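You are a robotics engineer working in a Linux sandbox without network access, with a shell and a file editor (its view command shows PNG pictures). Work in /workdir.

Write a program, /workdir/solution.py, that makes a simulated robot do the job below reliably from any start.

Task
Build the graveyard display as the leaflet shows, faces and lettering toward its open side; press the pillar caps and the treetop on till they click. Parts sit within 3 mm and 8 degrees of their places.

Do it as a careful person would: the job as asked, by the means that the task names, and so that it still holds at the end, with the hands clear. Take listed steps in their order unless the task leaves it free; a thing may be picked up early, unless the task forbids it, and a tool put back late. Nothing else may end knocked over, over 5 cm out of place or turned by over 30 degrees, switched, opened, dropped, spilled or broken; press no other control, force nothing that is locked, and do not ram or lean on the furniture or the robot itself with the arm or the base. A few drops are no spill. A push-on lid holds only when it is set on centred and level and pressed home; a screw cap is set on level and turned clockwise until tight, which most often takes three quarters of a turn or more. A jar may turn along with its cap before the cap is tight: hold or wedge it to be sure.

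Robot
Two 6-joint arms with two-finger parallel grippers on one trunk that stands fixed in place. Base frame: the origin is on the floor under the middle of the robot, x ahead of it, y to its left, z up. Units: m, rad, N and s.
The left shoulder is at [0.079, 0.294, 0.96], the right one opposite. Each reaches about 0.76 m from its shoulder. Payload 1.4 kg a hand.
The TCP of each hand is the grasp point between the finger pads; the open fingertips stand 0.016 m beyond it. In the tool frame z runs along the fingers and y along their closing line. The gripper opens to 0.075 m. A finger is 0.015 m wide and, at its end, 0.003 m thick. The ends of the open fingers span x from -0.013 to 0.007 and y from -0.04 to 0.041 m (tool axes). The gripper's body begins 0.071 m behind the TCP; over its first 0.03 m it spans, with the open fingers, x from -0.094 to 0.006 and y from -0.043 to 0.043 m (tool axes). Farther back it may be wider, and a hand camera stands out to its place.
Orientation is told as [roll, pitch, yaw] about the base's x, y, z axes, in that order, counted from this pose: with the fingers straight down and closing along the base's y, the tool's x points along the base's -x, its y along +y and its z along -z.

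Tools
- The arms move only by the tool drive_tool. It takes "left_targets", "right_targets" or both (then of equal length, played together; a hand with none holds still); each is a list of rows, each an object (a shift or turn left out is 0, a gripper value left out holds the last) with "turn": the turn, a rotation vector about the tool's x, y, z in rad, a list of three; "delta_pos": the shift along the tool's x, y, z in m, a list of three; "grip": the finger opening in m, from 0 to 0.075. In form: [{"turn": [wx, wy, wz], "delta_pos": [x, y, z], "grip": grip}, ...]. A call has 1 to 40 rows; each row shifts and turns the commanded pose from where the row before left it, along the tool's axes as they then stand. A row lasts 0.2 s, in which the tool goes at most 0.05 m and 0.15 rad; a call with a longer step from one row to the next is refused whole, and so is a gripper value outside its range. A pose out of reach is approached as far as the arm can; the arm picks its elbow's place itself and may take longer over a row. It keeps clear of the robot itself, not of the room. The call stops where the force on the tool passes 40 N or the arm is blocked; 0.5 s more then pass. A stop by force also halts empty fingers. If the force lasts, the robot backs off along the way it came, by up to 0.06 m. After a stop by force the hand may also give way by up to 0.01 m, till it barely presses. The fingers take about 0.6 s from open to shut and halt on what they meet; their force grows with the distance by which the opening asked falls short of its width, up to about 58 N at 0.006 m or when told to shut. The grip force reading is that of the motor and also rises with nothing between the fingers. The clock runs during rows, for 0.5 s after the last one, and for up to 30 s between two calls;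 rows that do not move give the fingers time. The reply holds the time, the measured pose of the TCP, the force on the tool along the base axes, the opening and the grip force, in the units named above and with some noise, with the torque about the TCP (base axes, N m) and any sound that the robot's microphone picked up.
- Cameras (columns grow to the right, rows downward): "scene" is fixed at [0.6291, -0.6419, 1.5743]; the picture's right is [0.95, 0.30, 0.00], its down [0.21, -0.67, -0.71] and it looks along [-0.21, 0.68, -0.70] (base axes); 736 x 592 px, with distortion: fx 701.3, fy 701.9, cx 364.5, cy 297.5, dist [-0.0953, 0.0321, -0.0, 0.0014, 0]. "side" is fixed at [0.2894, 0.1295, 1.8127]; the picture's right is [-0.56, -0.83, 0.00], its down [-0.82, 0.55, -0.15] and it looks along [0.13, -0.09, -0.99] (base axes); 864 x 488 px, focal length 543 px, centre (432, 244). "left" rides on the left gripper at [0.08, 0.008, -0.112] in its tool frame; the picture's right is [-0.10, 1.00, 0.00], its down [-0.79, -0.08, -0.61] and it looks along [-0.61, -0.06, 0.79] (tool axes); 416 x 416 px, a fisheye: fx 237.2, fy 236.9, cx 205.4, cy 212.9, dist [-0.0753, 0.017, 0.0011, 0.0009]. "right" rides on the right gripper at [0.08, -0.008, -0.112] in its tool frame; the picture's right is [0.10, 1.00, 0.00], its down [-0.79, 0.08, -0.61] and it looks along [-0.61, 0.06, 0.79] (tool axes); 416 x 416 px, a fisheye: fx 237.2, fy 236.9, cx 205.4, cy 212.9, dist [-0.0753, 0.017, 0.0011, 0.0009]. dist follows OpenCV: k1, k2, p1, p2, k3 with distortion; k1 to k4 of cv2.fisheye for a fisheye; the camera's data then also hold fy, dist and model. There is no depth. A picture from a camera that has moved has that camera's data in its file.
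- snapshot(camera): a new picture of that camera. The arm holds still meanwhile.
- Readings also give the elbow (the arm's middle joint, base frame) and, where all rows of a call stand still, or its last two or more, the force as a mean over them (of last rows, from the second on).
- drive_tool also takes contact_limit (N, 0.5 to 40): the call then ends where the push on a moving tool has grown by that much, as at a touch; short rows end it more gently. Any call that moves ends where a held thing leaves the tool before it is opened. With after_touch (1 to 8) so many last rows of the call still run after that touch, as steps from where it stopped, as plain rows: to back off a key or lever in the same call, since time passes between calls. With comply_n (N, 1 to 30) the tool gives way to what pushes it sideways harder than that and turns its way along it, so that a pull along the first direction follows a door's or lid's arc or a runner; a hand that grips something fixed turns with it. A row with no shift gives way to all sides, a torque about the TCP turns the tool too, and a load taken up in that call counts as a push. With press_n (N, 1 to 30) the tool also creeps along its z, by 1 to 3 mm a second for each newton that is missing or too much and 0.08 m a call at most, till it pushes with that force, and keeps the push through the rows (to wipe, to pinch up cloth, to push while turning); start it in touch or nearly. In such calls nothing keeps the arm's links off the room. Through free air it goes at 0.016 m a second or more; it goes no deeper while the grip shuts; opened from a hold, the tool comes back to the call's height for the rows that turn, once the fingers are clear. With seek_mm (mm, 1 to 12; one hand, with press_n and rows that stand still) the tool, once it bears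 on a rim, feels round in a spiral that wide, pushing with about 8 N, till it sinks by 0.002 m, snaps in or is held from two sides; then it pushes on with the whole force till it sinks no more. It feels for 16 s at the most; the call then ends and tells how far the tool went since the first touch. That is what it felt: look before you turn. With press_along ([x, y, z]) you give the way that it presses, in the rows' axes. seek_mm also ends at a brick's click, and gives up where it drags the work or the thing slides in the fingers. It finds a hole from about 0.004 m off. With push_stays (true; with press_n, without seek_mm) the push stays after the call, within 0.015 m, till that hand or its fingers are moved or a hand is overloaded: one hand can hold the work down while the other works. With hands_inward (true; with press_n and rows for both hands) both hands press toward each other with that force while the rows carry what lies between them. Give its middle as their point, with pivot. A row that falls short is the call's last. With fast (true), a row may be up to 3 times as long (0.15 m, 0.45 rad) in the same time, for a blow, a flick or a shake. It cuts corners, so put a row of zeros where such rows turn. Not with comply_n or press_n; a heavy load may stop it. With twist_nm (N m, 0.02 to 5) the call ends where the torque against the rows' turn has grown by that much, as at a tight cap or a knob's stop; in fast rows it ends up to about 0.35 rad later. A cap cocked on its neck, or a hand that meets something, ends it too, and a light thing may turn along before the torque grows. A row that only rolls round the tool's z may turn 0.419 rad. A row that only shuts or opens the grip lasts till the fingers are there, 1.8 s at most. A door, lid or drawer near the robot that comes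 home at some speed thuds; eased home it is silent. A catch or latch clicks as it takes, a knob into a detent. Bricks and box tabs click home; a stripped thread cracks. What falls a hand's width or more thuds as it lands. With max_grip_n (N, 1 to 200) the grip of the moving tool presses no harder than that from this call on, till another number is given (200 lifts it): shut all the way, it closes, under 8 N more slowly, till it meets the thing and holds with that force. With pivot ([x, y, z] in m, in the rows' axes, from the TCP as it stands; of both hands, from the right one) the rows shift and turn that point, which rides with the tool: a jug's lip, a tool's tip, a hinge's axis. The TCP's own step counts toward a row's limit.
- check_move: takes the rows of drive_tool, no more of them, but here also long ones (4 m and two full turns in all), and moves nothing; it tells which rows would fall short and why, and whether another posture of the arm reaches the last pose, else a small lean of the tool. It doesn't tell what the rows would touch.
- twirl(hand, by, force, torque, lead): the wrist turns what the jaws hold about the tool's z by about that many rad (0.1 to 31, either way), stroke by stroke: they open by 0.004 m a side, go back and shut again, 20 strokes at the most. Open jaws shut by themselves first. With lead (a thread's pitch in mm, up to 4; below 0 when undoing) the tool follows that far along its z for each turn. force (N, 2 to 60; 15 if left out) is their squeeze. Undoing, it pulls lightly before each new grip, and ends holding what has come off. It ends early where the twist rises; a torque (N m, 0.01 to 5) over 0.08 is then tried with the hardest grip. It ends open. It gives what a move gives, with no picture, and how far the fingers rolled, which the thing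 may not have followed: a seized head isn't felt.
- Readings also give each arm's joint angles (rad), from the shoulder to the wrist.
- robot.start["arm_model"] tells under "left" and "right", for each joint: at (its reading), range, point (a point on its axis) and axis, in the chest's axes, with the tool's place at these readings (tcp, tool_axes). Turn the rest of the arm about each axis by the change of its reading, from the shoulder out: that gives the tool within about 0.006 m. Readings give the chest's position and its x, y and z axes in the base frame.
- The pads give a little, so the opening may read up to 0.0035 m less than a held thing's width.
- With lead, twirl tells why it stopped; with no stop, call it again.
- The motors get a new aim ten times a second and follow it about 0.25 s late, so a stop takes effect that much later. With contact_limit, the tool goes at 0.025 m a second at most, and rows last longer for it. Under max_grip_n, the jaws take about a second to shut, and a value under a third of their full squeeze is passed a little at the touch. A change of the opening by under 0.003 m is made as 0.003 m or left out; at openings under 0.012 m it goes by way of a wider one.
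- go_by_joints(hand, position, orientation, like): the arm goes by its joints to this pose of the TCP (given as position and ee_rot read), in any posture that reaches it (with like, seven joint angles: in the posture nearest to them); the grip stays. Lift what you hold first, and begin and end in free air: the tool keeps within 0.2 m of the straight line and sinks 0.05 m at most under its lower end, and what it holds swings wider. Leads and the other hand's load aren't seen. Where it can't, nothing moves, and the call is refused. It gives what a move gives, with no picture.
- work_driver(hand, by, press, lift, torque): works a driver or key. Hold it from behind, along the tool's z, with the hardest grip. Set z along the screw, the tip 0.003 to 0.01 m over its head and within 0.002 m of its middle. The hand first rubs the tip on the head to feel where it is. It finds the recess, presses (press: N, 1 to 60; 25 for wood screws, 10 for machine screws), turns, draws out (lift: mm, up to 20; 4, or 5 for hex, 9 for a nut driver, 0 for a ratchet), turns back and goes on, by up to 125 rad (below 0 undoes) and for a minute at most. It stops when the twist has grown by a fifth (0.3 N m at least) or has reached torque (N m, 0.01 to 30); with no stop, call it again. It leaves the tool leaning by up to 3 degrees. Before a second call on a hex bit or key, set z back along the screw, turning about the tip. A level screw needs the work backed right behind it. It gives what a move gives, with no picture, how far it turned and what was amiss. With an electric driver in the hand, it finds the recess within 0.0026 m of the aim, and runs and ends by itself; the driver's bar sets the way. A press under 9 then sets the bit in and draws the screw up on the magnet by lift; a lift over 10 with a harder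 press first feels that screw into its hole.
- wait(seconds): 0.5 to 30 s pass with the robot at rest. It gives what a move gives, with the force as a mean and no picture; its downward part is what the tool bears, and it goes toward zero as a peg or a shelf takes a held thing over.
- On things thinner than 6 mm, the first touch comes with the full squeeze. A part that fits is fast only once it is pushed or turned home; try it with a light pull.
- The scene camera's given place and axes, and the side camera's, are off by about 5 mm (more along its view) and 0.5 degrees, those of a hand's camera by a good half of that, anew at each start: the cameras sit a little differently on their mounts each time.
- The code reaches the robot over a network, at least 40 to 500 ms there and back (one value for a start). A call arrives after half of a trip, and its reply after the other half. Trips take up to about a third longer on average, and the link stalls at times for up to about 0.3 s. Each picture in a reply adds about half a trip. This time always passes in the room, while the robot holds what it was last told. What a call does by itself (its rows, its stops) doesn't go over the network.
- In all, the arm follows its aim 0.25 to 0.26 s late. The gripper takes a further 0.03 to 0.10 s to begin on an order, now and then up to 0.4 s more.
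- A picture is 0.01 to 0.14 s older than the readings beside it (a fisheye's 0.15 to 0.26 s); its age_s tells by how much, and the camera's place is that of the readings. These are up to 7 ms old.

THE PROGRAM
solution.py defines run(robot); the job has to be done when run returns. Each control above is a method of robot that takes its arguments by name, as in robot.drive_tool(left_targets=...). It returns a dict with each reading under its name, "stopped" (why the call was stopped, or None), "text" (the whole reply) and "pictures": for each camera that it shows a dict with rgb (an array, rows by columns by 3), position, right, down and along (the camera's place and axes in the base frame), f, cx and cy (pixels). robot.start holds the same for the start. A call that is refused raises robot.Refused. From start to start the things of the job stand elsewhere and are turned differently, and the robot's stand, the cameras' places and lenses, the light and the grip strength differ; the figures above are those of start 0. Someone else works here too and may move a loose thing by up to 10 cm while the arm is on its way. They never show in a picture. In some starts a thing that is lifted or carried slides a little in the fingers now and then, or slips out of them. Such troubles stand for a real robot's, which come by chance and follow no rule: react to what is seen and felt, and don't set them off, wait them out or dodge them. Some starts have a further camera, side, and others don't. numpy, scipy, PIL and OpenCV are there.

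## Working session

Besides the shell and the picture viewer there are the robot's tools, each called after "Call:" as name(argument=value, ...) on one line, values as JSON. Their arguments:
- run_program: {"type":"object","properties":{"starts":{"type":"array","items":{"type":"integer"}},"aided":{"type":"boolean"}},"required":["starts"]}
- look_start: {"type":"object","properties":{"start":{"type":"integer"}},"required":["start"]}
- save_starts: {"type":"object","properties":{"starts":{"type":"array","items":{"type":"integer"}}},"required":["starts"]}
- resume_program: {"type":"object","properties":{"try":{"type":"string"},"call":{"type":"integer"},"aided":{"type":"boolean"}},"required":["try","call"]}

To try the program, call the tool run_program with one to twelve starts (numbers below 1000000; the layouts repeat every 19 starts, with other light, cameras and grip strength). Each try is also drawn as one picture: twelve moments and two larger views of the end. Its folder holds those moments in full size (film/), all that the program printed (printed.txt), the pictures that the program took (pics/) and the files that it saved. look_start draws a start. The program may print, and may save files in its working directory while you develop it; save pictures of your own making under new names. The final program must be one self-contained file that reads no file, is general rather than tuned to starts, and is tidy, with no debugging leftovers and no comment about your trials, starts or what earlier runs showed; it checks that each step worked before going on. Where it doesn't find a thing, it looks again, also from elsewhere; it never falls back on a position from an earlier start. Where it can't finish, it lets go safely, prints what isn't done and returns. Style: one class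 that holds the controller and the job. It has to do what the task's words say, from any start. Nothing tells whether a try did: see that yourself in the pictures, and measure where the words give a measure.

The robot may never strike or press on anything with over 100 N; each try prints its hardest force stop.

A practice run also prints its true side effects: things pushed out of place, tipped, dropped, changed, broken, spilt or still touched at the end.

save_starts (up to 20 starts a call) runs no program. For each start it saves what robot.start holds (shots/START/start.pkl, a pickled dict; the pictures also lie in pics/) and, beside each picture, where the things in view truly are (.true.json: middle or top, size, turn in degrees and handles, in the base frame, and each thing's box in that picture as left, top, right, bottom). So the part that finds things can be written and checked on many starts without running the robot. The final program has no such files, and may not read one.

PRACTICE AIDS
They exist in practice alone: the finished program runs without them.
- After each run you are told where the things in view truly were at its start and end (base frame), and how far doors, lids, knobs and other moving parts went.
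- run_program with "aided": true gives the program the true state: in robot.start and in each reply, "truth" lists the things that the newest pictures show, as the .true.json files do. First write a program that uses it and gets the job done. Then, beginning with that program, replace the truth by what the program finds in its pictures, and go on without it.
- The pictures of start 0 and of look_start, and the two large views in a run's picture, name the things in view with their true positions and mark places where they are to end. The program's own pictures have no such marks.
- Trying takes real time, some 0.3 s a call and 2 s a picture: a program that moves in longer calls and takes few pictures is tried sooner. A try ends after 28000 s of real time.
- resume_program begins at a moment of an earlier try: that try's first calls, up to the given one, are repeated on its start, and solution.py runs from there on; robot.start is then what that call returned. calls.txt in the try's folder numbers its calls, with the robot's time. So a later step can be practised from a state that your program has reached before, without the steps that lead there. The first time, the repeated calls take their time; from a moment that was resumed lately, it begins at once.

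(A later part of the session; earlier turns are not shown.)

```bash
cd /workdir && cat src/e_core.py
```

```text
# ---------------------------------------------------------------- the controller and the job

class Builder:
    """Builds the graveyard display. One filter estimates the arms' flaws and the places of all things."""

    def __init__(self, robot):
        self.robot = robot
        self.covariance = np.zeros((0, 0))
        self.frames = []
        self.seated = {}
        self.reserved = []
        self.mirages = []
        self.clicks = self.drags = 0
        self.busy = None
        self.surveyed = self.doubtful = False
        self.audited = set()
        self.chance = np.random.default_rng(0)
        self.arms = [self.add_arm("left", 1), self.add_arm("right", -1)]
        self.things = [self.add_thing(KINDS[name]) for name in ("rack", "stand", "leaflet", "plinth")]
        self.rack, self.stand, self.leaflet, self.plinth = self.things
        self.parts = [self.add_thing(seat.kind) for seat in SEATS]
        self.things += self.parts
        self.read(robot.start)

    # ------------------------------------------------------------ estimation

    def add_state(self, covariance):
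        first = len(self.covariance)
        self.covariance = block_diag(self.covariance, covariance)
        return slice(first, len(self.covariance))

    def add_frame(self, parent, place, spreads):
        frame = Record(slot=self.add_state(np.diag(np.square(spreads))), parent=parent, place=place)
        self.frames.append(frame)
        return frame

    def add_arm(self, name, side):
        start = self.robot.start
        angles = np.array(start[name + "_joint angles"])[JOINT_READINGS]
        arm = Record(slot=self.add_state(np.diag(FLAW_SPREADS ** 2)), name=name, side=side, flaws=FLAW_MEANS.copy(),
                     angles=angles, way=np.zeros(6), bias=np.zeros(3), held=None, pinch=None, parked=False,
                     lags=LAG_MEANS.copy(), doubt=np.diag(np.r_[np.zeros(6), LAG_SPREADS] ** 2), surprise=0,
                     lens=make_lens(start["pictures"][name]), table=None)
        self.rebase(arm, angles, 3)
        arm.root = self.add_frame(None, nudged(arm_root(side), np.array([0, 0, 0, 0, -0.011, 0])),
                                  [1 * MM, 1 * MM, 3 * MM, 0.007, 0.007, 0.001])
        arm.camera = self.add_frame(arm, CAMERA_MOUNTS[side], [3.5 * MM, 3.5 * MM, 4.5 * MM, 0.005, 0.005, 0.005])
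        return arm

    def add_thing(self, kind):
        thing = self.add_frame(None, np.eye(4), np.zeros(6))
        thing.kind, thing.shape, thing.lost, thing.faced, thing.fast = kind, kind.shape, True, False, False
        thing.failures, thing.setbacks, thing.searches, thing.signs = 0, 0, 0, np.zeros(len(FACE_SPINS))
        return thing

    def locate(self, frame):
        """The pose of a frame (of an arm: its tool) in the room, and how it depends on the filter's state."""
        if frame is None:
            return np.eye(4), np.zeros((6, len(self.covariance)))
        if hasattr(frame, "angles"):
            table = flaw_table(frame.side, frame.angles, frame.way)
            joints = arm_frames(frame.side, frame.angles + table @ frame.flaws)
            parent, local, own = frame.root, joints[6], arm_jacobian(frame.side, joints) @ table
        else:
            parent, local, own = frame.parent, frame.place, np.eye(6)
        base, jacobian = self.locate(parent)
        place = base @ local
        jacobian = lever(place[:3, 3] - base[:3, 3]) @ jacobian
        jacobian[:, frame.slot] = both(base[:3, :3]) @ own
        return place, jacobian

    def where(self, frame):
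        return self.locate(frame)[0]

    def relate(self, origin, frame):
        """Like locate, but as seen from another frame."""
        base, base_jacobian = self.locate(origin)
        place, jacobian = self.locate(frame)
        return (inverse(base) @ place,
                both(base[:3, :3].T) @ (jacobian - lever(place[:3, 3] - base[:3, 3]) @ base_jacobian))

    def attach(self, thing, parent):
        thing.place, jacobian = self.relate(parent, thing)
        thing.parent = parent
        self.covariance[thing.slot] = jacobian @ self.covariance
        self.covariance[:, thing.slot] = self.covariance @ jacobian.T

    def loosen(self, thing, spreads, about=None):
        """Allow that a thing has moved by so much (mm and degrees), turning about a point in its parent's frame."""
        back = lever(np.zeros(3) if about is None else thing.place[:3, 3] - about)
        spreads = np.multiply(spreads, UNITS) * (RACK_PLAY if thing.parent is self.rack else 1)
        self.covariance[thing.slot, thing.slot] += back @ np.diag(spreads ** 2) @ back.T

    def reset(self, thing, parent, place, spreads, about=None):
        thing.parent, thing.place, thing.lost = parent, place, False
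        self.covariance[thing.slot] = self.covariance[:, thing.slot] = 0
        self.loosen(thing, spreads, about)

    def fuse(self, sightings):
        """Take in sightings: each gives evidence on the pose of a frame as seen from its origin."""
        information = block_diag(*[s.information for s in sightings])
        total = np.zeros(len(self.covariance))
        for _ in range(3):
            relations = [self.relate(s.origin, s.frame) for s in sightings]
            jacobian = np.vstack([r[1] for r in relations])
            pull = np.concatenate([s.pull + s.information @ difference(s.place, r[0])
                                   for s, r in zip(sightings, relations)])
            shared = self.covariance @ jacobian.T
            gain = shared @ np.linalg.inv(np.eye(len(pull)) + information @ jacobian @ shared)
            step = gain @ (pull + information @ jacobian @ total) - total
            total += step
            for arm in self.arms:
                arm.flaws += step[arm.slot]
            for frame in self.frames:
                frame.place = nudged(frame.place, step[frame.slot])
            if np.abs(step).max() < 0.003:
                break
        self.covariance -= gain @ information @ shared.T
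        self.covariance = (self.covariance + self.covariance.T) / 2

    # ------------------------------------------------------------ readings and motion

    def read(self, reply):
        self.clicks += "snap" in reply.get("text", "")
        for arm in self.arms:
            name = arm.name + "_"
            angles = np.array(reply[name + "joint angles"])[JOINT_READINGS]
            arm.position = np.array(reply[name + "position"]) - arm_root(arm.side)[:3, 3]
            frames = arm_frames(arm.side, angles)
            slope = arm_jacobian(arm.side, frames)[:3]
            angles = angles + slope.T @ np.linalg.solve(slope @ slope.T + 0.01 * np.eye(3),
                                                        arm.position - arm.bias - frames[6, :3, 3])
            change = angles - arm.angles
            if np.abs(change).max() > 0.003 or norm(slope @ change) > 0.4 * MM:
                arm.way = np.clip(arm.way + change / JOINT_PLAY * (np.abs(change) > 0.001), -1, 1)
                arm.angles = angles
                self.wander(arm, np.exp(-norm(change) / 0.6))
            arm.gap = reply[name + "finger_gap"]
            arm.squeeze = reply[name + "grip_force"]
            arm.force = np.array(reply.get(name + "mean force") or reply[name + "ft_force"])

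    def wander(self, arm, kept):
        own = slice(arm.slot.start, arm.slot.start + 6)
        arm.flaws[:6] *= kept
        self.covariance[own] *= kept
        self.covariance[:, own] *= kept
        self.covariance[own, own] += np.diag((1 - kept * kept) * FLAW_SPREADS[:6] ** 2)

    def readings_for(self, arm, tool):
        """The joint readings at which the tool truly has this pose, coming from where it is."""
        q = solve_arm(arm.side, inverse(arm.root.place) @ tool)[0]
        way = np.clip(arm.way + (q - self.posture(arm)) / 0.002, -1, 1)
        return q - flaw_table(arm.side, q - arm.flaws[6:12], way) @ arm.flaws

    @staticmethod
    def rebase(arm, command, doubt):
        """Take it that the robot holds this command, give or take so many times its usual noise."""
        arm.command, arm.aim = command, arm_frames(arm.side, command)[6]
        back = lever(-arm.aim[:3, 3])
        arm.doubt[:6] = arm.doubt[:, :6] = 0
        arm.doubt[:6, :6] = doubt ** 2 * back @ AIM_NOISE @ back.T

    def send(self, arm, commands, grip=None, **options):
        """Drive through commanded joint angles, one row each, setting the fingers halfway. Rows count to four decimals only."""
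        rows, aim = [], arm.aim
        for q in commands:
            step = inverse(aim) @ arm_frames(arm.side, q)[6]
            shift, spin = step[:3, 3].round(4), turn_vector(step[:3, :3]).round(4)
            rows.append({"delta_pos": shift.tolist(), "turn": spin.tolist()})
            aim = aim @ pose(shift, turn(spin))
        if grip is not None:
            rows[len(rows) // 2]["grip"] = float(grip)
        reply = self.robot.drive_tool(**{arm.name + "_targets": rows}, **options)
        arm.command, arm.aim = commands[-1], aim
        self.read(reply)
        self.note("reply", reply)
        reply["cut short"] = bool(reply["stopped"]) or "out of reach" in reply["text"]
        if reply["cut short"]:
            self.rebase(arm, arm.angles + arm.way * JOINT_LAG * (not reply["stopped"]), 12)
        if arm.held and "left the tool" in reply["text"]:
            self.read(self.robot.wait(seconds=1))
            if arm.gap < 1.2 * MM:
                self.drop(arm)
        return reply

    def drop(self, arm):
        thing, arm.held = arm.held, None
        self.attach(thing, None)
        self.lose(thing)
        raise RuntimeError(f"the {thing.kind.name} has slipped out of the fingers")

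    def follow(self, arm, path, rest=0, free=True, **options):
        """Move along joint readings, one row each, leading each joint by its friction."""
        commands, way, reached = [], np.zeros(6), [arm.angles]
        for i, q in enumerate(path):
            ahead = path[min(i + 2, len(path) - 1)] - reached[-1]
            way = np.where(np.abs(ahead) > 0.0015, np.sign(ahead), way)
            reached.append(np.where(way * (q - reached[-1]) > 0, q, reached[-1]))
            commands.append(q + lag_table(arm.side, q, way) @ arm.lags)
        commands = self.paced(arm, commands) + commands[-1:] * rest
        for first in range(0, len(commands), 40):
            if self.send(arm, commands[first:first + 40], **options)["cut short"]:
                return
        if free and len(path) + rest > 3:
            self.learn_lags(arm, way, way * (reached[-1] - reached[-8:][0]) > 0.004)

    def learn_lags(self, arm, way, sliding):
        """From where a free move ends, correct the joints' lags and the pose that the robot is taken to aim at."""
        frames = arm_frames(arm.side, arm.angles)
        slope, table = arm_jacobian(arm.side, frames), lag_table(arm.side, arm.angles, way)
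        effect = np.hstack([-lever(frames[6, :3, 3]), slope @ table])
        error = difference(arm.aim, frames[6]) - slope @ table @ arm.lags
        noise = slope @ np.diag((np.where(sliding, 0.15, 0.7) * JOINT_LAG + 0.001) ** 2) @ slope.T + AIM_NOISE
        surprise = error @ np.linalg.solve(effect @ arm.doubt @ effect.T + noise, error)
        if min(surprise, arm.surprise) > 20:
            self.rebase(arm, arm.command, 12)
        spread = effect @ arm.doubt @ effect.T + noise
        gain = arm.doubt @ effect.T @ np.linalg.inv(spread) * min(1.0, 12 / (error @ np.linalg.solve(spread, error)))
        step = gain @ error
        self.note("lag", error, surprise, arm)
        arm.aim, arm.lags = pose(step[:3], turn(step[3:6])) @ arm.aim, arm.lags + step[6:]
        arm.command, arm.surprise = solve_arm(arm.side, arm.aim)[0], surprise
        arm.doubt -= gain @ effect @ arm.doubt
        arm.doubt[:6, :6] += 0.002 * AIM_NOISE

    @staticmethod
    def paced(arm, commands):
        """The commands, with others put in where a step is too long for a row."""
        out = [arm.command]
        for q in commands:
            start = out[-1]
            for count in range(1, 99):
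                between = np.linspace(start, q, count + 1)
                poses = [arm_frames(arm.side, b)[6] for b in between]
                steps = np.array([difference(a, b) for a, b in zip(poses, poses[1:])])
                if np.linalg.norm(steps[:, :3], axis=1).max() < 0.045 and np.linalg.norm(steps[:, 3:], axis=1).max() < 0.14:
                    break
            out += list(between[1:])
        return out[1:]

    def glide(self, arm, tool, rows=4, rest=0, **options):
        """Move the tool to a pose in a straight line, easing in."""
        start = self.where(arm)
        step = difference(tool, start)
        shares = np.sin(np.linspace(0, np.pi / 2, rows + 1)[1:])
        self.follow(arm, [self.readings_for(arm, nudged(start, k * step)) for k in shares], rest, **options)

    def land(self, arm, tool, point, lift, rest=1):
        """Come down on a pose from a little off it, turning about a point on the way.

        Every joint then moves enough, to the very end, for its friction to act alike each time."""
        goal = solve_arm(arm.side, inverse(arm.root.place) @ tool)[0]
        axes = joint_axes(arm.side, arm.root.place @ arm_frames(arm.side, goal))[3:]
        ways = np.array([[shifted(turned_about(tool, point, share * 1.8 * DEG * np.dot(signs, axes)), share * lift)
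                          for signs in product((-1, 1), repeat=3)] for share in (1, 1 / 3)])
        postures, strain = self.strain(arm, ways)
        late = 3 * (postures[1] - goal)
        moving = np.minimum(np.minimum(np.abs(late), (postures[0] - goal) * np.sign(late)) / JOINT_LAG, 3)
        if self.where(arm)[2, 3] < tool[2, 3] + 3 * MM:
            self.glide(arm, shifted(self.where(arm), 0.7 * lift), 2, free=False)
        self.glide(arm, ways[0, np.argmax(moving.min(1) + moving[:, 1:4].min(1) - 0.3 * np.minimum(strain[0], 50))], 3, free=False)
        self.glide(arm, tool, 8, rest, free=False)

    def press(self, arm, angles, force, point):
        """Command what makes the joints' springs push with this force at a point of the tool."""
        frames = arm.root.place @ arm_frames(arm.side, self.posture(arm))
        torques = (lever(point - frames[6, :3, 3]) @ arm_jacobian(arm.side, frames))[:3].T @ force
        goal = angles + torques / JOINT_STIFFNESS
        return self.send(arm, self.paced(arm, np.linspace(arm.command, goal, 4)[1:]) + [goal] * 2)

    def set_grip(self, arm, gap, **options):
        return self.send(arm, [arm.command], grip=gap, **options)

    # ------------------------------------------------------------ seeing

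    def snapshot(self, arm):
        picture = self.robot.snapshot(camera=arm.name)["pictures"][arm.name]
        tool = inverse(arm_root(arm.side)) @ given_pose(picture) @ inverse(CAMERA_MOUNTS[arm.side])
        arm.angles, arm.bias = solve_arm(arm.side, tool)[0], arm.position - tool[:3, 3]
        view = self.blank_view(arm, self.where(arm.camera), arm.gap - 0.5 * MM * bool(arm.held))
        view.image = picture["rgb"].astype(np.float32)
        if arm.table is None:
            arm.table = table_tone(view.image, view.usable)
        view.table, view.traits = arm.table, traits_of(view.image, arm.table)
        view.bare = likeness(view.traits, 0).astype(np.float32)
        return view

    @staticmethod
    def blank_view(arm, camera, gap):
        lens, tool = arm.lens, inverse(arm.camera.place)
        palm = draw(lens, [Record(shape=PALM, place=tool)], (0, 0, lens.width, lens.height), False)[1][0]
        return Record(arm=arm, lens=lens, pose=camera, hand=Record(shape=hand_shape(arm.side, gap), place=tool, prior=None),
                      usable=lens.usable & (cv2.dilate((palm > 0).astype(np.uint8), np.ones((15, 15))) == 0))

    def scene(self, view, without=()):
        """The hand and all known bodies, in the camera's frame."""
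        bodies = [(thing.shape, self.where(thing)) for thing in self.things if not thing.lost and thing not in without]
        bodies += [(BEAM, np.eye(4))] + ([(OPEN_TABLE, np.eye(4))] if self.rack.lost else [(BENCH, self.where(self.rack))])
        return [view.hand] + [Record(shape=shape, place=inverse(view.pose) @ place) for shape, place in bodies]

    def study_hand(self, view):
        """Find how the camera sits on the hand from the fingers in its picture."""
        arm, place = view.arm, view.hand.place
        hand = Record(shape=view.hand.shape, place=place, prior=(place, np.diag(np.array([0.004] * 3 + [0.005] * 3) ** -2)),
                      roughness=lambda _: np.diag(np.array([0.5 * MM] * 3 + [0.003] * 3) ** 2))
        match(view, [hand], (40, 150, 390, 370), [5, 5, 4, 3, 2, 2, 1, 1, 0, 0, 0])
        self.fuse([sighting(arm.camera, arm, **vars(hand.evidence))])
        view.hand.place = inverse(arm.camera.place)

    def fit(self, view, thing):
        """Fit one thing's model to a view, starting from what the filter expects."""
        arm, lens = view.arm, view.lens
        expected, spread = self.foresee(arm.camera, thing)
        values, vectors = np.linalg.eigh(spread)
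        steps, place = (vectors * np.sqrt(values)).T, expected
        doubt = max(np.abs(to_pixels(lens, apply(nudged(place, step), thing.shape.frame))
                           - to_pixels(lens, apply(place, thing.shape.frame))).mean() for step in steps)
        if doubt > 3.5 and not (thing is arm.held and thing.kind.name == "fence"):
            steps = steps @ (both(view.pose[:3, :3]) @ lever(place[:3, :3] @ thing.shape.middle)).T
            place = inverse(view.pose) @ climb([view], thing.kind.dots, (view.pose @ place)[None], steps, self.chance, 90)[0]
            doubt = 2 + 0.05 * doubt
        box = pixel_box(lens, apply(place, thing.shape.frame), 8 + 4 * doubt)
        if box is None:
            return None
        riders = [other for other in self.things if other.parent is thing and not other.lost]
        body = Record(shape=model(thing.shape.solids + [part for other in riders for part in moved(other.shape.solids, other.place)]),
                      place=place, prior=(expected, np.linalg.inv(2 * spread)), roughness=lambda place: model_spread(thing, place))
        copy = match(view, [body] + self.backdrop(view, box, [thing] + riders), box,
                     [level for level in (6, 4, 4, 3, 2, 2, 1.5) if level < 2.5 * doubt] + [1, 0.5, 0, 0])
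        mine = (copy.spread.get(1, 0) > 0.3) & view.usable[box[1]:box[3], box[0]:box[2]]
        if mine.sum() < 30:
            return None
        found = sighting(arm.camera, thing, **vars(body.evidence))
        gain, covered, _ = support([view], thing.kind.dots, (view.pose @ body.place)[None])[:, 0]
        found.copy, found.backing = copy, 1.0 if thing is arm.held else gain / (covered + 1)
        found.misfit = float(np.mean(np.log1p(copy.misfit[mine] / 6)))
        found.surprise = self.surprise(found)
        return found

    def backdrop(self, view, box, without):
        """The hand, and as one body all other known things that reach into a box of the view."""
        solids = []
        for thing in self.things:
            if thing not in without and not thing.lost:
                seen = inverse(view.pose) @ self.where(thing)
                if pixel_box(view.lens, apply(seen, thing.shape.frame), 0, box):
                    solids += moved(thing.shape.solids, seen)
        return [view.hand] + ([Record(shape=model(solids), place=np.eye(4), prior=None)] if solids else [])

    def foresee(self, camera, thing):
        """The pose in which a camera should see a thing, and its spread."""
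        expected, jacobian = self.relate(camera, thing)
        return expected, jacobian @ self.covariance @ jacobian.T + np.diag(np.array([0.3 * MM] * 3 + [0.003] * 3) ** 2)

    def surprise(self, found):
        """By how many spreads a sighting is off what the filter expects."""
        expected, spread = self.foresee(found.origin, found.frame)
        step = difference(found.place, expected)
        return float(np.sqrt(step @ np.linalg.solve(spread, step)))

    def unsettle(self, arm, found):
        """Put what is surprising in a sighting down to a passing flaw of the arm, so that it leaves no lasting mark."""
        wandering = arm.slot.start + np.arange(6)
        for times in (1, 2, 4, 8, 16, 32):
            if self.surprise(found) > 4.5:
                self.covariance[wandering, wandering] += (times * FLAW_SPREADS[:6]) ** 2

    def track(self, view, thing, slack, about=None):
        """Update a thing's pose from a view, allowing for a move by the slack if need be. Tells whether it is there."""
        view.pose = self.where(view.arm.camera)
        expect(view, self.scene(view, [thing] if thing in self.parts and thing.parent is None else self.parts + [thing]))
        found = self.fit(view, thing)
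        amiss = found and (found.misfit > 0.8 or found.surprise > 4.5 or found.backing < -0.1)
        if amiss or found and thing in self.parts and found.backing < 0.25 * thing.kind.vivid:
            first, known = found, self.covariance.copy()
            self.loosen(thing, slack, about)
            found = self.fit(view, thing)
            if not amiss and not (found and found.backing > first.backing + 0.15):
                found, self.covariance = first, known
        if found and found.surprise > 5.5 and np.any(slack):
            self.loosen(thing, np.multiply(slack, found.surprise / 2), about)
            found = self.fit(view, thing)
        self.note("track", view, thing, found)
        if not found or found.backing < -0.1 or found.misfit > (0.9 if found.surprise < 5.5 else 0.3):
            return False
        self.unsettle(view.arm, found)
        self.fuse([found])
        view.pose = self.where(view.arm.camera)
        return True

    def in_sight(self, view, thing):
        """How many pixels of a thing the view should show, as last expected."""
        return 0 if thing.lost else support([view], thing.kind.dots, self.where(thing)[None])[1, 0]

    def in_plain_sight(self, view, thing):
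        """Whether the view should show a fair part of a thing, not hidden by other parts."""
        expect(view, self.scene(view, [thing]))
        shown = self.in_sight(view, thing)
        expect(view, self.scene(view, self.parts))
        return shown > max(150, 0.6 * self.in_sight(view, thing))

    def screened(self, view, thing):
        """Whether other things hide most of what the hand leaves to be seen of a thing."""
        expect(view, [view.hand])
        unhindered = self.in_sight(view, thing)
        expect(view, self.scene(view, [thing]))
        return self.in_sight(view, thing) < 0.4 * unhindered

    def notice_gaps(self, view):
        """Count loose parts as lost, and the display as in doubt, if the view shows the bare ground in their places."""
        expect(view, self.scene(view, self.parts))
        for thing in self.parts:
            if not thing.lost and not thing.fast and thing.parent not in self.arms:
                gain, covered, _ = support([view], thing.kind.dots, self.where(thing)[None])[:, 0]
                if gain < -0.62 * covered - 15 and self.in_plain_sight(view, thing):
                    self.note("gap", thing, gain, covered)
                    if thing in self.seated.values():
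                        self.doubtful = True
                    else:
                        self.lose(thing)

    def lose(self, thing):
        thing.lost, thing.faced, thing.fast, thing.searches, thing.signs = True, False, False, 0, np.zeros(len(FACE_SPINS))
        self.unseat(thing)

    def unseat(self, thing):
        self.seated = {name: other for name, other in self.seated.items() if other is not thing}

    def note(self, *what):
        pass
```

```bash
cd /workdir && cat src/h_handle.py
```

```text
    # ------------------------------------------------------------ handling

    def travel(self, arm, tool, gap=None, rest=0):
        """Bring the tool to a pose by a clear route, setting the fingers on the way."""
        goal = solve_arm(arm.side, inverse(arm.root.place) @ tool)[0]
        for strictness in (0.75, 0.6, 0.45, 0.3):
            postures = self.route(arm, goal, arm.gap if gap is None else gap, strictness)
            if postures is not None:
                break
        else:
            raise RuntimeError("no clear route")
        path, before = [], arm.angles
        for posture in postures[1:]:
            q = posture - arm.flaws[6:12]
            q = posture - flaw_table(arm.side, q, np.sign(q - before)) @ arm.flaws
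            rows = int(np.max(np.abs(q - before) / [0.05, 0.06, 0.07, 0.1, 0.1, 0.1])) + 2
            path += [before + (q - before) * (0.5 - 0.5 * np.cos(np.pi * k / rows)) for k in range(1, rows + 1)]
            before = q
        arm.parked = False
        self.follow(arm, path, rest, **({} if gap is None else {"grip": gap}))
        if norm(self.where(arm)[:3, 3] - tool[:3, 3]) > 0.025:
            raise RuntimeError("the arm did not get through")

    def park(self, arm):
        if not arm.parked:
            self.travel(arm, pose((0.28, 0.45 * arm.side, 0.98), hand_turn(0, 15 * DEG)))
            arm.parked = True

    def retreat(self, arm):
        """Draw the hand up out of whatever stands on the table."""
        if not arm.held and self.where(arm)[2, 3] < TABLE + 0.08:
            self.glide(arm, self.where(arm) @ pose(-Z * 0.025), 3)
        rise = TABLE + 0.11 + 0.03 * bool(arm.held) - self.where(arm)[2, 3]
        tools = np.array([shifted(self.where(arm), Z * share * rise) for share in (1, 0.75, 0.5, 0.25)])
        fitting = np.isfinite(self.strain(arm, tools)[1])
        if rise > 0.005 and fitting.any():
            self.glide(arm, tools[fitting.argmax()], 5)

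    def check_room(self, arm, tool, gap, without):
        """Make sure that the arm can take this pose as things are known to stand now."""
        postures, strain = self.strain(arm, tool[None])
        if not np.isfinite(strain[0]) or self.room_for(arm, postures, gap, self.obstacles(without))[0] < -1.5 * MM:
            raise RuntimeError("there is no room for the hand")

    def widest(self, thing, move):
        """The widest useful opening with which the fingers get to a thing."""
        postures = self.strain(move.arm, self.stance(thing) @ move.grasp @ np.array([pose(-Z * back) for back in (0, 0.015, 0.03)]))[0]
        obstacles = self.obstacles([thing])
        room = self.room_for(move.arm, postures, move.opening, obstacles).min()
        for extra in (10 * MM, 6 * MM, 3 * MM):
            if self.room_for(move.arm, postures, move.opening + extra, obstacles).min() > min(room - 0.2 * MM, (OPENING + extra) / 2):
                return min(move.opening + extra, WIDE)
        return move.opening

    def approach(self, arm, tool):
        """Bring the tool to a pose along its fingers, anew if it lands beside it. Tells whether it got there."""
        trim, back = np.zeros(3), -STAND_OFF * tool[:3, 2]
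        for allowed in (2 * MM, 2.5 * MM, 3.2 * MM, 4.5 * MM):
            self.land(arm, shifted(tool, -trim), apply(tool, FINGERTIPS), back)
            error = (self.where(arm) - tool)[:3, 3]
            self.note("landed", difference(self.where(arm), tool), arm)
            if norm(error) < allowed:
                return True
            if norm(error) > 7 * MM:
                break
            trim += 0.4 * error
        self.glide(arm, shifted(tool, back), 4)
        return False

    def reach(self, thing, move):
        """Bring the fingers to a thing, after a last look at it."""
        arm, gap = move.arm, move.opening and self.widest(thing, move)
        self.park(self.other(arm))
        self.travel(arm, self.stance(thing) @ move.grasp @ pose(-Z * STAND_OFF), gap or None, 3)
        if not gap:
            self.set_grip(arm, 0, max_grip_n=200)
            if arm.gap > 1.5 * MM:
                self.set_grip(arm, 30 * MM)
                raise RuntimeError("the fingers have shut on something")
        view = self.snapshot(arm)
        if thing is self.plinth or thing.parent is self.plinth:
            self.need_plinth(view)
        if thing is not self.plinth:
            self.loosen(thing, (0.5, 0.5, 0, 2 * (thing.parent is self.rack), 0, 1))
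            self.find_again(view, thing, (6, 6, 2, 3, 3, 10))
        self.notice_gaps(view)
        tool = self.stance(thing) @ move.grasp
        self.check_room(arm, tool, gap, [thing, None if gap else self.seated.get("trunk")])
        if not self.approach(arm, tool):
            self.shake(thing)
            raise RuntimeError(f"the fingers do not get to the {thing.kind.name}")

    def shake(self, thing):
        """Allow that the fingers have pushed a thing aside or askew."""
        self.loosen(thing, (3, 3, 0, 0, 0, 3) if thing is self.plinth else (3, 3, 0.5, 5, 5, 6))

    def pinch(self, thing, move):
        arm = move.arm
        self.reach(thing, move)
        if thing.kind.name != "fence":
            self.set_grip(arm, 0, max_grip_n=12 if move.leaning else 200)
        elif move.leaning and abs(move.grasp[1, 2]) > np.sin(SLOT_LEAN):
            self.pinch_softly(arm, move.opening)
        else:
            if move.width > 10 * MM:
                self.glide(arm, self.where(arm) @ pose(Z * 3 * MM), 2, 1, free=False)
            self.set_grip(arm, 0, max_grip_n=200)
        self.note("grip", arm, move)
        if not max(move.width - 4.5 * MM, 1.2 * MM) < arm.gap < move.width + (12 if move.leaning else 4) * MM:
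            self.release(arm, move.opening)
            self.shake(thing)
            raise RuntimeError(f"the fingers did not get the {thing.kind.name}")

    def pinch_softly(self, arm, opening):
        """Shut the fingers on a slanting panel just so far that they will still hold it once it lies flat between them."""
        for _ in range(4):
            self.set_grip(arm, SOFT_PINCH, max_grip_n=200)
            self.note("soft", arm.gap * 1e3, arm.squeeze, (arm.gap - arm.squeeze / GRIP_RATE) * 1e3)
            if arm.gap - arm.squeeze / GRIP_RATE < SOFT_PINCH + 0.5 * MM:
                return
            self.set_grip(arm, opening)
        self.set_grip(arm, 0)

    def take(self, thing, move):
        """Pinch a thing as the move says and lift it. A slanting pinch stays light until the thing is out of its slot."""
        arm = move.arm
        self.pinch(thing, move)
        start, across = self.where(arm), (self.stance(thing) @ move.held)[:3, 1]
        self.unseat(thing)
        self.attach(thing, arm)
        held = thing.place @ move.held
        middle = apply(held, move.spot)
        thing.place = shifted(turned_about(thing.place, middle, least_turn(held[:3, 1], Y)), -Y * middle[1])
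        settled = thing.slot.start + np.array([1, 3, 5])
        self.covariance[settled] = self.covariance[:, settled] = 0
        arm.held, arm.pinch, thing.setbacks = thing, middle * [1, 0, 1], 0
        askew = 5 if move.leaning and thing.kind.name != "fence" else 0.7
        self.loosen(thing, (1.5, 0.25, 2.5, askew, 4, askew) if move.leaning else (0.3, 0.25, 0.3, 0.7, 1, 0.7), arm.pinch)
        if move.leaning:
            if thing.kind.name != "fence":
                self.glide(arm, shifted(start, Z * 16 * MM), 5, 1, free=False)
            self.draw_out(arm, start, across * (across @ start[:3, 2]) * (thing.kind.name == "fence"), move.width)
        self.glide(arm, shifted(start, Z * move.lift), 5, 3)
        self.track_held(self.snapshot(arm))

    def draw_out(self, arm, start, slant, width):
        """Pull ever harder on a thing that a slanting pinch may jam in its slot, until it is free. Then hold it fast.

        Part way out, the pull is eased and the hand lets the thing lean into line with the fingers, so that it does not spring."""
        aim, force, level = start, 2.5, 0
        for _ in range(32):
            risen = (self.where(arm) - start)[2, 3]
            if risen > (13 if arm.gap < width + 0.5 * MM else 28) * MM or force > 12:
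                break
            if risen > level + 4.5 * MM and arm.gap > width:
                aim, force, level = shifted(start, -0.035 * slant * (1 - 0.14 / max(norm(slant), 0.14))), 2, risen
            self.press(arm, self.readings_for(arm, shifted(aim, Z * risen)), force * (Z + 0.5 * slant * (force > 2)),
                       apply(self.where(arm), arm.pinch))
            self.note("pull", force, arm.gap * 1e3, arm.squeeze, difference(self.where(arm), start) / UNITS)
            force += 0.7
        self.send(arm, [arm.command] * 5, grip=0, max_grip_n=200)

    def release(self, arm, gap):
        """Let go and draw the hand back along its fingers."""
        if arm.held:
            self.attach(arm.held, None)
            arm.held = None
        if gap:
            self.set_grip(arm, gap)
        self.glide(arm, self.where(arm) @ pose(-Z * STAND_OFF), 4, 3)

    def track_held(self, view):
        """Find how the held thing lies in the fingers now. A panel that is held by its faces stays in the plane of the pads."""
        arm, thing = view.arm, view.arm.held
        if arm.gap < 1.2 * MM:
            self.drop(arm)
        by_faces = thing.kind.name == "fence" and arm.gap < 10 * MM
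        play = np.where(IN_PLANE | (not by_faces), 1, 0.15)
        self.loosen(thing, play * (0.15, 0.03, 0.15, 0.1, 0.3, 0.1), arm.pinch)
        if self.screened(view, thing):
            return
        if by_faces:
            self.find_swing(view)
        for slack in ((1, 0.1, 3, 0.5, 4, 0.5), (4, 0.5, 5, 3, 20, 3)):
            if self.track(view, thing, play * slack, arm.pinch):
                return
        raise RuntimeError(f"the {thing.kind.name} is not held as it should be")

    def find_swing(self, view):
        """Find by how much a held panel has turned in the pinch. Seen edge-on, it shows too little for one fit to follow."""
        arm, thing, angles, known = view.arm, view.arm.held, np.arange(-40, 41, 4), self.covariance.copy()
        self.loosen(thing, (1.5, 0.1, 1.5, 0.3, 3, 0.3), arm.pinch)
        firmness, self.covariance = np.linalg.inv(self.foresee(arm.camera, thing)[1]), known
        starts = [inverse(arm.camera.place) @ turned_about(thing.place, arm.pinch, Y * angle * DEG) for angle in angles]
        bodies = [Record(shape=thing.shape, place=start, prior=(start, firmness), roughness=lambda place: model_spread(thing, place))
                  for start in starts]
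        box = pixel_box(view.lens, np.vstack([apply(start, thing.shape.frame) for start in starts]), 6)
        backdrop, usable = self.backdrop(view, box, [thing]), view.usable[box[1]:box[3], box[0]:box[2]]
        misfits = np.array([np.log1p(match(view, [body] + backdrop, box, [1, 1, 0.5, 0, 0]).misfit[usable] / 6).sum() for body in bodies])
        best = np.argmin(misfits + np.where(angles, 30 + np.abs(angles), 0))
        self.note("swing", angles[np.argmin(misfits)], angles[best], float(misfits[angles == 0][0] - misfits.min()))
        if angles[best]:
            thing.place = nudged(thing.place, difference(arm.camera.place @ bodies[best].place, thing.place) * IN_PLANE)
            slide = 0.5 + 0.06 * abs(angles[best])
            self.loosen(thing, (slide, 0.03, slide, 0.1, 2, 0.1), arm.pinch)

    def put_down(self, thing, move):
        """Set the held thing on the table."""
        arm = move.arm
        goal = move.tool @ inverse(move.held)
        self.travel(arm, shifted(goal, Z * 0.03) @ inverse(thing.place), rest=3)
        view = self.snapshot(arm)
        self.loosen(thing, (0.15, 0.03, 0.15, 0.1, 0.3, 0.1), arm.pinch)
        self.track(view, thing, (1, 0.1, 3, 0.5, 4, 0.5), arm.pinch)
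        self.glide(arm, shifted(goal, -Z * 0.5 * MM) @ inverse(thing.place), 6, 1, free=False)
        self.release(arm, move.width + OPENING)
        if lean_of(thing.place) < (thing.kind.rights + 8) * DEG:
            middle = apply(thing.place, thing.shape.middle)
            upright = turn(least_turn(thing.place[:3, 2], Z)) @ thing.place[:3, :3]
            self.reset(thing, None, resting(thing.shape, upright, *middle[:2]), (2, 2, 0.1, 0.1, 0.1, 3))
        else:
            self.loosen(thing, (1.5, 1.5, 1, 3, 3, 4))
        self.find_again(self.snapshot(arm), thing, (6, 6, 1, 5, 5, 10))

    def seat_pose(self, seat):
        """Where a seat truly is, given how the parts that carry it stand."""
        place = self.where(getattr(self, seat.base)) @ seat.place
        tops = [apply(self.where(self.seated[name]), (0, 0, 0.06)) for name in seat.on if name in self.seated]
        if tops and len(tops) == len(seat.on):
            place[:2, 3] = np.mean(tops, 0)[:2]
        if len(tops) == 2:
            place[:3, :3] = rot_z(np.arctan2(*(tops[1] - tops[0])[1::-1]))
        return place

    def need_plinth(self, view):
        """Track the plinth in a view and tell whether it shows there. If it has been moved, all plans are void."""
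        before = self.where(self.plinth)
        seen = self.watch_plinth(view)
        if self.plinth.lost or norm(self.where(self.plinth)[:3, 3] - before[:3, 3]) > 0.012:
            raise RuntimeError("the plinth is not where it was")
        return seen

    def sight_seat(self, arm, seat, first):
        """Look at the held thing and at what is to carry it. The first look must show the place; a later one may be too low."""
        view = self.snapshot(arm)
        seen = self.need_plinth(view) if seat.base == "plinth" else self.track(view, getattr(self, seat.base), np.zeros(6))
        self.track_held(view)
        for name in seat.on:
            self.loosen(self.seated[name], (0.1, 0.1, 0, 0.15, 0.15, 0.3))
            if self.track(view, self.seated[name], (0.3, 0.3, 0.3, 1, 1, 2)):
                seen = True
            else:
                self.doubtful |= self.in_plain_sight(view, self.seated[name])
        if not seen and seat.base == "plinth" and (first or self.overlooks_plinth(view)):
            self.doubtful = True
            raise RuntimeError(f"the {seat.name}'s place is not in sight")

    def likely_gap(self, thing, seat, misses):
        """The shift from the seat that is most likely to fit, given the tool poses that did not."""
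        base = getattr(self, seat.base)
        slope = both(self.where(base)[:3, :3]) @ self.relate(base, thing)[1]
        spread = (slope @ self.covariance @ slope.T)[:2, :2]
        grid = np.stack(np.meshgrid(*[np.arange(-24, 25) * 0.25 * MM] * 2), -1)
        belief = 0
        for share, wider in ((0.7, spread + np.eye(2) * (0.35 * MM) ** 2), (0.3, 6 * spread + np.eye(2) * (0.8 * MM) ** 2)):
            belief += share / np.sqrt(np.linalg.det(wider)) * np.exp(-0.5 * np.sum(grid @ np.linalg.inv(wider) * grid, -1))
        middle, ruled_out = self.seat_pose(seat)[:2, 3], (0.5 + 0.03 * len(misses)) * MM
        for miss in misses:
            tried = (self.where(base) @ miss @ thing.place)[:2, 3] - middle
            belief *= 1 - 0.6 * np.exp(-0.5 * np.sum((grid - tried) ** 2, -1) / ruled_out ** 2)
        return np.r_[grid.reshape(-1, 2)[blurred(belief, 2.5).argmax()], 0]

    def insert(self, thing, seat, move):
        """Lower the held thing into its seat. Where it meets the rim, lift it and try again."""
        arm, base = move.arm, getattr(self, seat.base)
        spin = pose(rotation=self.seat_pose(seat)[:3, :3].T @ (move.tool @ inverse(move.held))[:3, :3])

        def tool(height, aside=np.zeros(3)):
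            return shifted(self.seat_pose(seat) @ spin, aside + Z * height) @ inverse(thing.place)

        def offset():
            return self.where(thing)[:3, 3] - self.seat_pose(seat)[:3, 3]

        def lower(height, rows, rest=1):
            self.glide(arm, shifted(aim, Z * (height - offset()[2] + (self.where(arm) - aim)[2, 3])), rows, rest, free=False)

        def sink():
            """Go down by stages for as long as the thing follows and does not just slide or turn in the fingers."""
            while True:
                before = offset()[2]
                lower(max(before - 13 * MM, -4 * MM), 4, 2)
                if not 2 * MM < offset()[2] < before - 9 * MM:
                    self.track_held(self.snapshot(arm))
                    if not 2 * MM < offset()[2] < before - 5 * MM or lean_of(self.where(thing)) > 5 * DEG:
                        break
            self.note("down", offset(), aside, seat, arm)
            return ((offset()[2] < max(5 * MM, 0.35 * rim) or seat.clicks) and norm(offset()[:2]) < 5 * MM
                    and lean_of(self.where(thing)) < 12 * DEG)

        rim = seat.depth
        sighting_height = TABLE + LOW_VIEW + 8 * MM - (tool(0) @ arm.camera.place)[2, 3]
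        self.travel(arm, tool(max(rim + HOVER, sighting_height)), rest=3)
        self.sight_seat(arm, seat, True)
        self.check_room(arm, tool(0), move.width, [thing])
        trim, gain, misses = np.zeros(3), 0.8, []
        for attempt in range(18):
            looking = attempt % 6 == 0
            height = rim + (7 if looking else 0.5) * MM
            aside = self.likely_gap(thing, seat, misses)
            aim = tool(height, aside - trim)
            self.land(arm, aim, self.seat_pose(seat)[:3, 3] + Z * height, Z * 12 * MM, 3 if looking else 1)
            error = (offset() - aside - Z * height) * [1, 1, looking]
            self.note("hover", offset(), aside, seat, arm)
            trim, gain = trim + gain * error, max(0.3, gain / (1 + gain))
            if looking:
                self.sight_seat(arm, seat, False)
            elif norm(error) < 1.8 * MM:
                misses.append(self.relate(base, arm)[0])
                lower(max(rim - 7 * MM, -2 * MM), 4)
                misses.append(self.relate(base, arm)[0])
                self.note("try", offset(), aside, seat, arm)
                if seat.kind.name == "cap":
                    thing.fast = offset()[2] < rim - 1.5 * MM and self.click(arm, thing.place[:3, 3], self.where(thing)[:3, 3])
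                    if thing.fast:
                        return
                elif offset()[2] < rim - 3 * MM:
                    if sink():
                        return
                    lower(rim + 3 * MM, 3)
                    self.check_room(arm, tool(0), move.width, [thing])
                elif len(misses) <= 2:
                    touching = self.relate(base, thing)[0]
                    touching[2, 3] += rim - 0.7 * MM - offset()[2]
                    self.fuse([sighting(base, thing, touching, np.diag([0, 0, (0.7 * MM) ** -2, 0, 0, 0]))])
        self.glide(arm, tool(rim + HOVER), 3)
        thing.setbacks, self.doubtful = thing.setbacks + 1, self.doubtful or bool(seat.on)
        raise RuntimeError(f"the {thing.kind.name} does not go in")

    def click(self, arm, tip, over, hardest=34):
        """Press down ever harder with a point of the tool, keeping it over a point, for as long as something resists.

        Tells whether something clicked."""
        start = shifted(self.where(arm), (over - apply(self.where(arm), tip)) * [1, 1, 0])
        point, trim, heard = apply(start, tip), np.zeros(3), self.clicks
        for force in range(6, hardest + 1, 4):
            drift = apply(self.where(arm), tip) - point
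            if norm(drift) > (8 + 0.2 * force) * MM:
                break
            trim -= 0.6 * drift * [1, 1, 0]
            reply = self.press(arm, self.readings_for(arm, shifted(start, trim + drift * Z)), -Z * force, point)
            self.note("press", force, (apply(self.where(arm), tip) - point) / MM, arm.force, reply["stopped"], self.clicks - heard)
            if self.clicks > heard or reply["stopped"]:
                break
        self.press(arm, arm.angles, np.zeros(3), point)
        return self.clicks > heard

    def place(self, thing, seat, move):
        """Put the held thing into a seat, let go and see how it stands."""
        arm, base = move.arm, getattr(self, seat.base)
        self.insert(thing, seat, move)
        self.release(arm, move.width + OPENING)
        loose = seat.clicks and not thing.fast
        place = inverse(self.where(base)) @ pose(self.seat_pose(seat)[:3, 3] + Z * 3 * MM * loose, rot_z(yaw_of(thing.place)))
        self.reset(thing, base, place, (0.7, 0.7, 2, 2, 2, 3) if loose else (0.3, 0.3, 0.3, 1, 1, 2))
        view = self.snapshot(arm)
        self.watch_plinth(view)
        expected, known = thing.place, self.covariance.copy()
        if not (self.track(view, thing, (3, 3, 5, 6, 6, 6)) and self.sits(thing, seat)):
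            thing.place, self.covariance, self.doubtful = expected, known, True
        self.note("placed", thing, seat, not self.doubtful)
        if seat.base == "plinth":
            self.seated[seat.name] = thing

    def sits(self, thing, seat):
        """Whether a part is in its seat; one that is yet to be pressed on may still stand higher."""
        place, goal = self.where(thing), self.seat_pose(seat)
        step = (place[:3, 3] - goal[:3, 3]) / MM
        spin = wrap(yaw_of(place) - yaw_of(goal), 2 * np.pi / thing.kind.turns)
        if seat.clicks:
            return thing.fast or norm(step[:2]) < 3 and step[2] < 7
        return (thing.faced and norm(step[:2]) < 2.8 and -4 < step[2] < 2.5 and lean_of(place) < 7 * DEG
                and (thing.kind.turns == ROUND or abs(spin) < (5 if thing.kind.name in ("doll", "ghost") else 10) * DEG))

    def carry(self, things, goals=None, seat=None):
        """Make the next move toward bringing one of the things to a goal pose, or out of the way."""
        self.busy = things[0]
        move = self.plan(things, goals, seat)
        if not move and self.busy.failures and self.busy.parent not in self.arms:
            move = self.make_room(things, goals, seat)
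        if not move and self.busy.parent in self.arms:
            move = self.any_way_down(self.busy)
        if not move:
            for thing in things:
                if thing.kind.name == "fence" and thing.parent is None and lean_of(thing.place) > 45 * DEG:
                    return self.rake(thing)
            raise RuntimeError(f"no way to move the {self.busy.kind.name}")
        thing = self.busy = move.thing
        self.note("plan", thing, seat.name if seat else "aside " + thing.kind.name, move)
        self.park(self.other(move.arm))
        if not move.arm.held:
            self.take(thing, move)
            slip = difference(inverse(thing.place), move.held)
            if norm(slip[:3]) > 6 * MM or norm(slip[3:]) > 8 * DEG:
                return
        if move.seat:
            self.place(thing, move.seat, move)
        else:
            self.put_down(thing, move)

    def rake(self, thing):
        """Slide a lying fence that the fingers cannot pinch where it is, and look for it anew."""
        self.busy, move = thing, self.raking(thing)
        if not move:
            raise RuntimeError("the fence is out of reach")
        self.note("rake", move.arm.name, move.cost, move.shift * 1e3, apply(move.grasp, FINGERTIPS) * 1e3)
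        self.reach(thing, move)
        arm, start = move.arm, shifted(self.where(thing) @ move.grasp, -Z * 8 * MM)
        self.glide(arm, start, 3, 1, free=False)
        self.note("raked", difference(self.where(arm), start) / UNITS, arm.force)
        self.glide(arm, shifted(start, move.shift), 10, 1, free=False)
        self.note("raked", difference(self.where(arm), start) / UNITS, arm.force)
        thing.place = shifted(thing.place, move.shift)
        self.glide(arm, shifted(self.where(arm), Z * 20 * MM - 0.1 * move.shift), 3)
        self.lose(thing)
        self.retreat(arm)

    def press_treetop(self, seat):
        """Press the treetop on with the shut fingers in its fork, holding the trunk upright."""
        tree = self.busy = self.seated[seat.name]
        options, obstacles = [], self.obstacles([tree, self.seated["trunk"]])
        for arm in self.arms:
            tools = self.where(tree) @ FORK_PRESSES
            postures, strain = self.strain(arm, np.array([tools, tools @ pose(-Z * STAND_OFF)]))
            costs = strain.max(0) + np.where(self.room_for(arm, postures[0], 0, obstacles) > 2 * MM, 0, np.inf)
            costs += 0.4 * (np.arange(len(tools)) > 1) + self.chance.exponential(0.3 * tree.failures, len(tools))
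            options += [Record(arm=arm, grasp=grasp, opening=0, cost=cost) for grasp, cost in zip(FORK_PRESSES, costs)]
        move = min(options, key=lambda move: move.cost)
        if not np.isfinite(move.cost):
            raise RuntimeError("the treetop is out of reach")
        self.note("fork", move.arm.name, move.cost)
        self.reach(tree, move)
        home = pose((self.where(self.plinth) @ seat.place)[:3, 3], rot_z(yaw_of(self.where(tree))))
        tree.fast |= self.click(move.arm, FINGERTIPS, apply(home, FORK), 10 if tree.fast else 34)
        self.release(move.arm, 0)
        self.reset(tree, self.plinth, inverse(self.where(self.plinth)) @ home, (1.5, 1.5, 0.5 if tree.fast else 2.5, 2, 2, 3))
        view = self.snapshot(move.arm)
        self.watch_plinth(view)
        if not self.track(view, tree, (6, 6, 2, 6, 6, 8)) and not tree.fast:
            self.lose(tree)
        self.note("placed", tree, seat, tree.fast)
        if not self.done(seat):
            self.doubtful = True
            raise RuntimeError("the treetop is not on yet")
```

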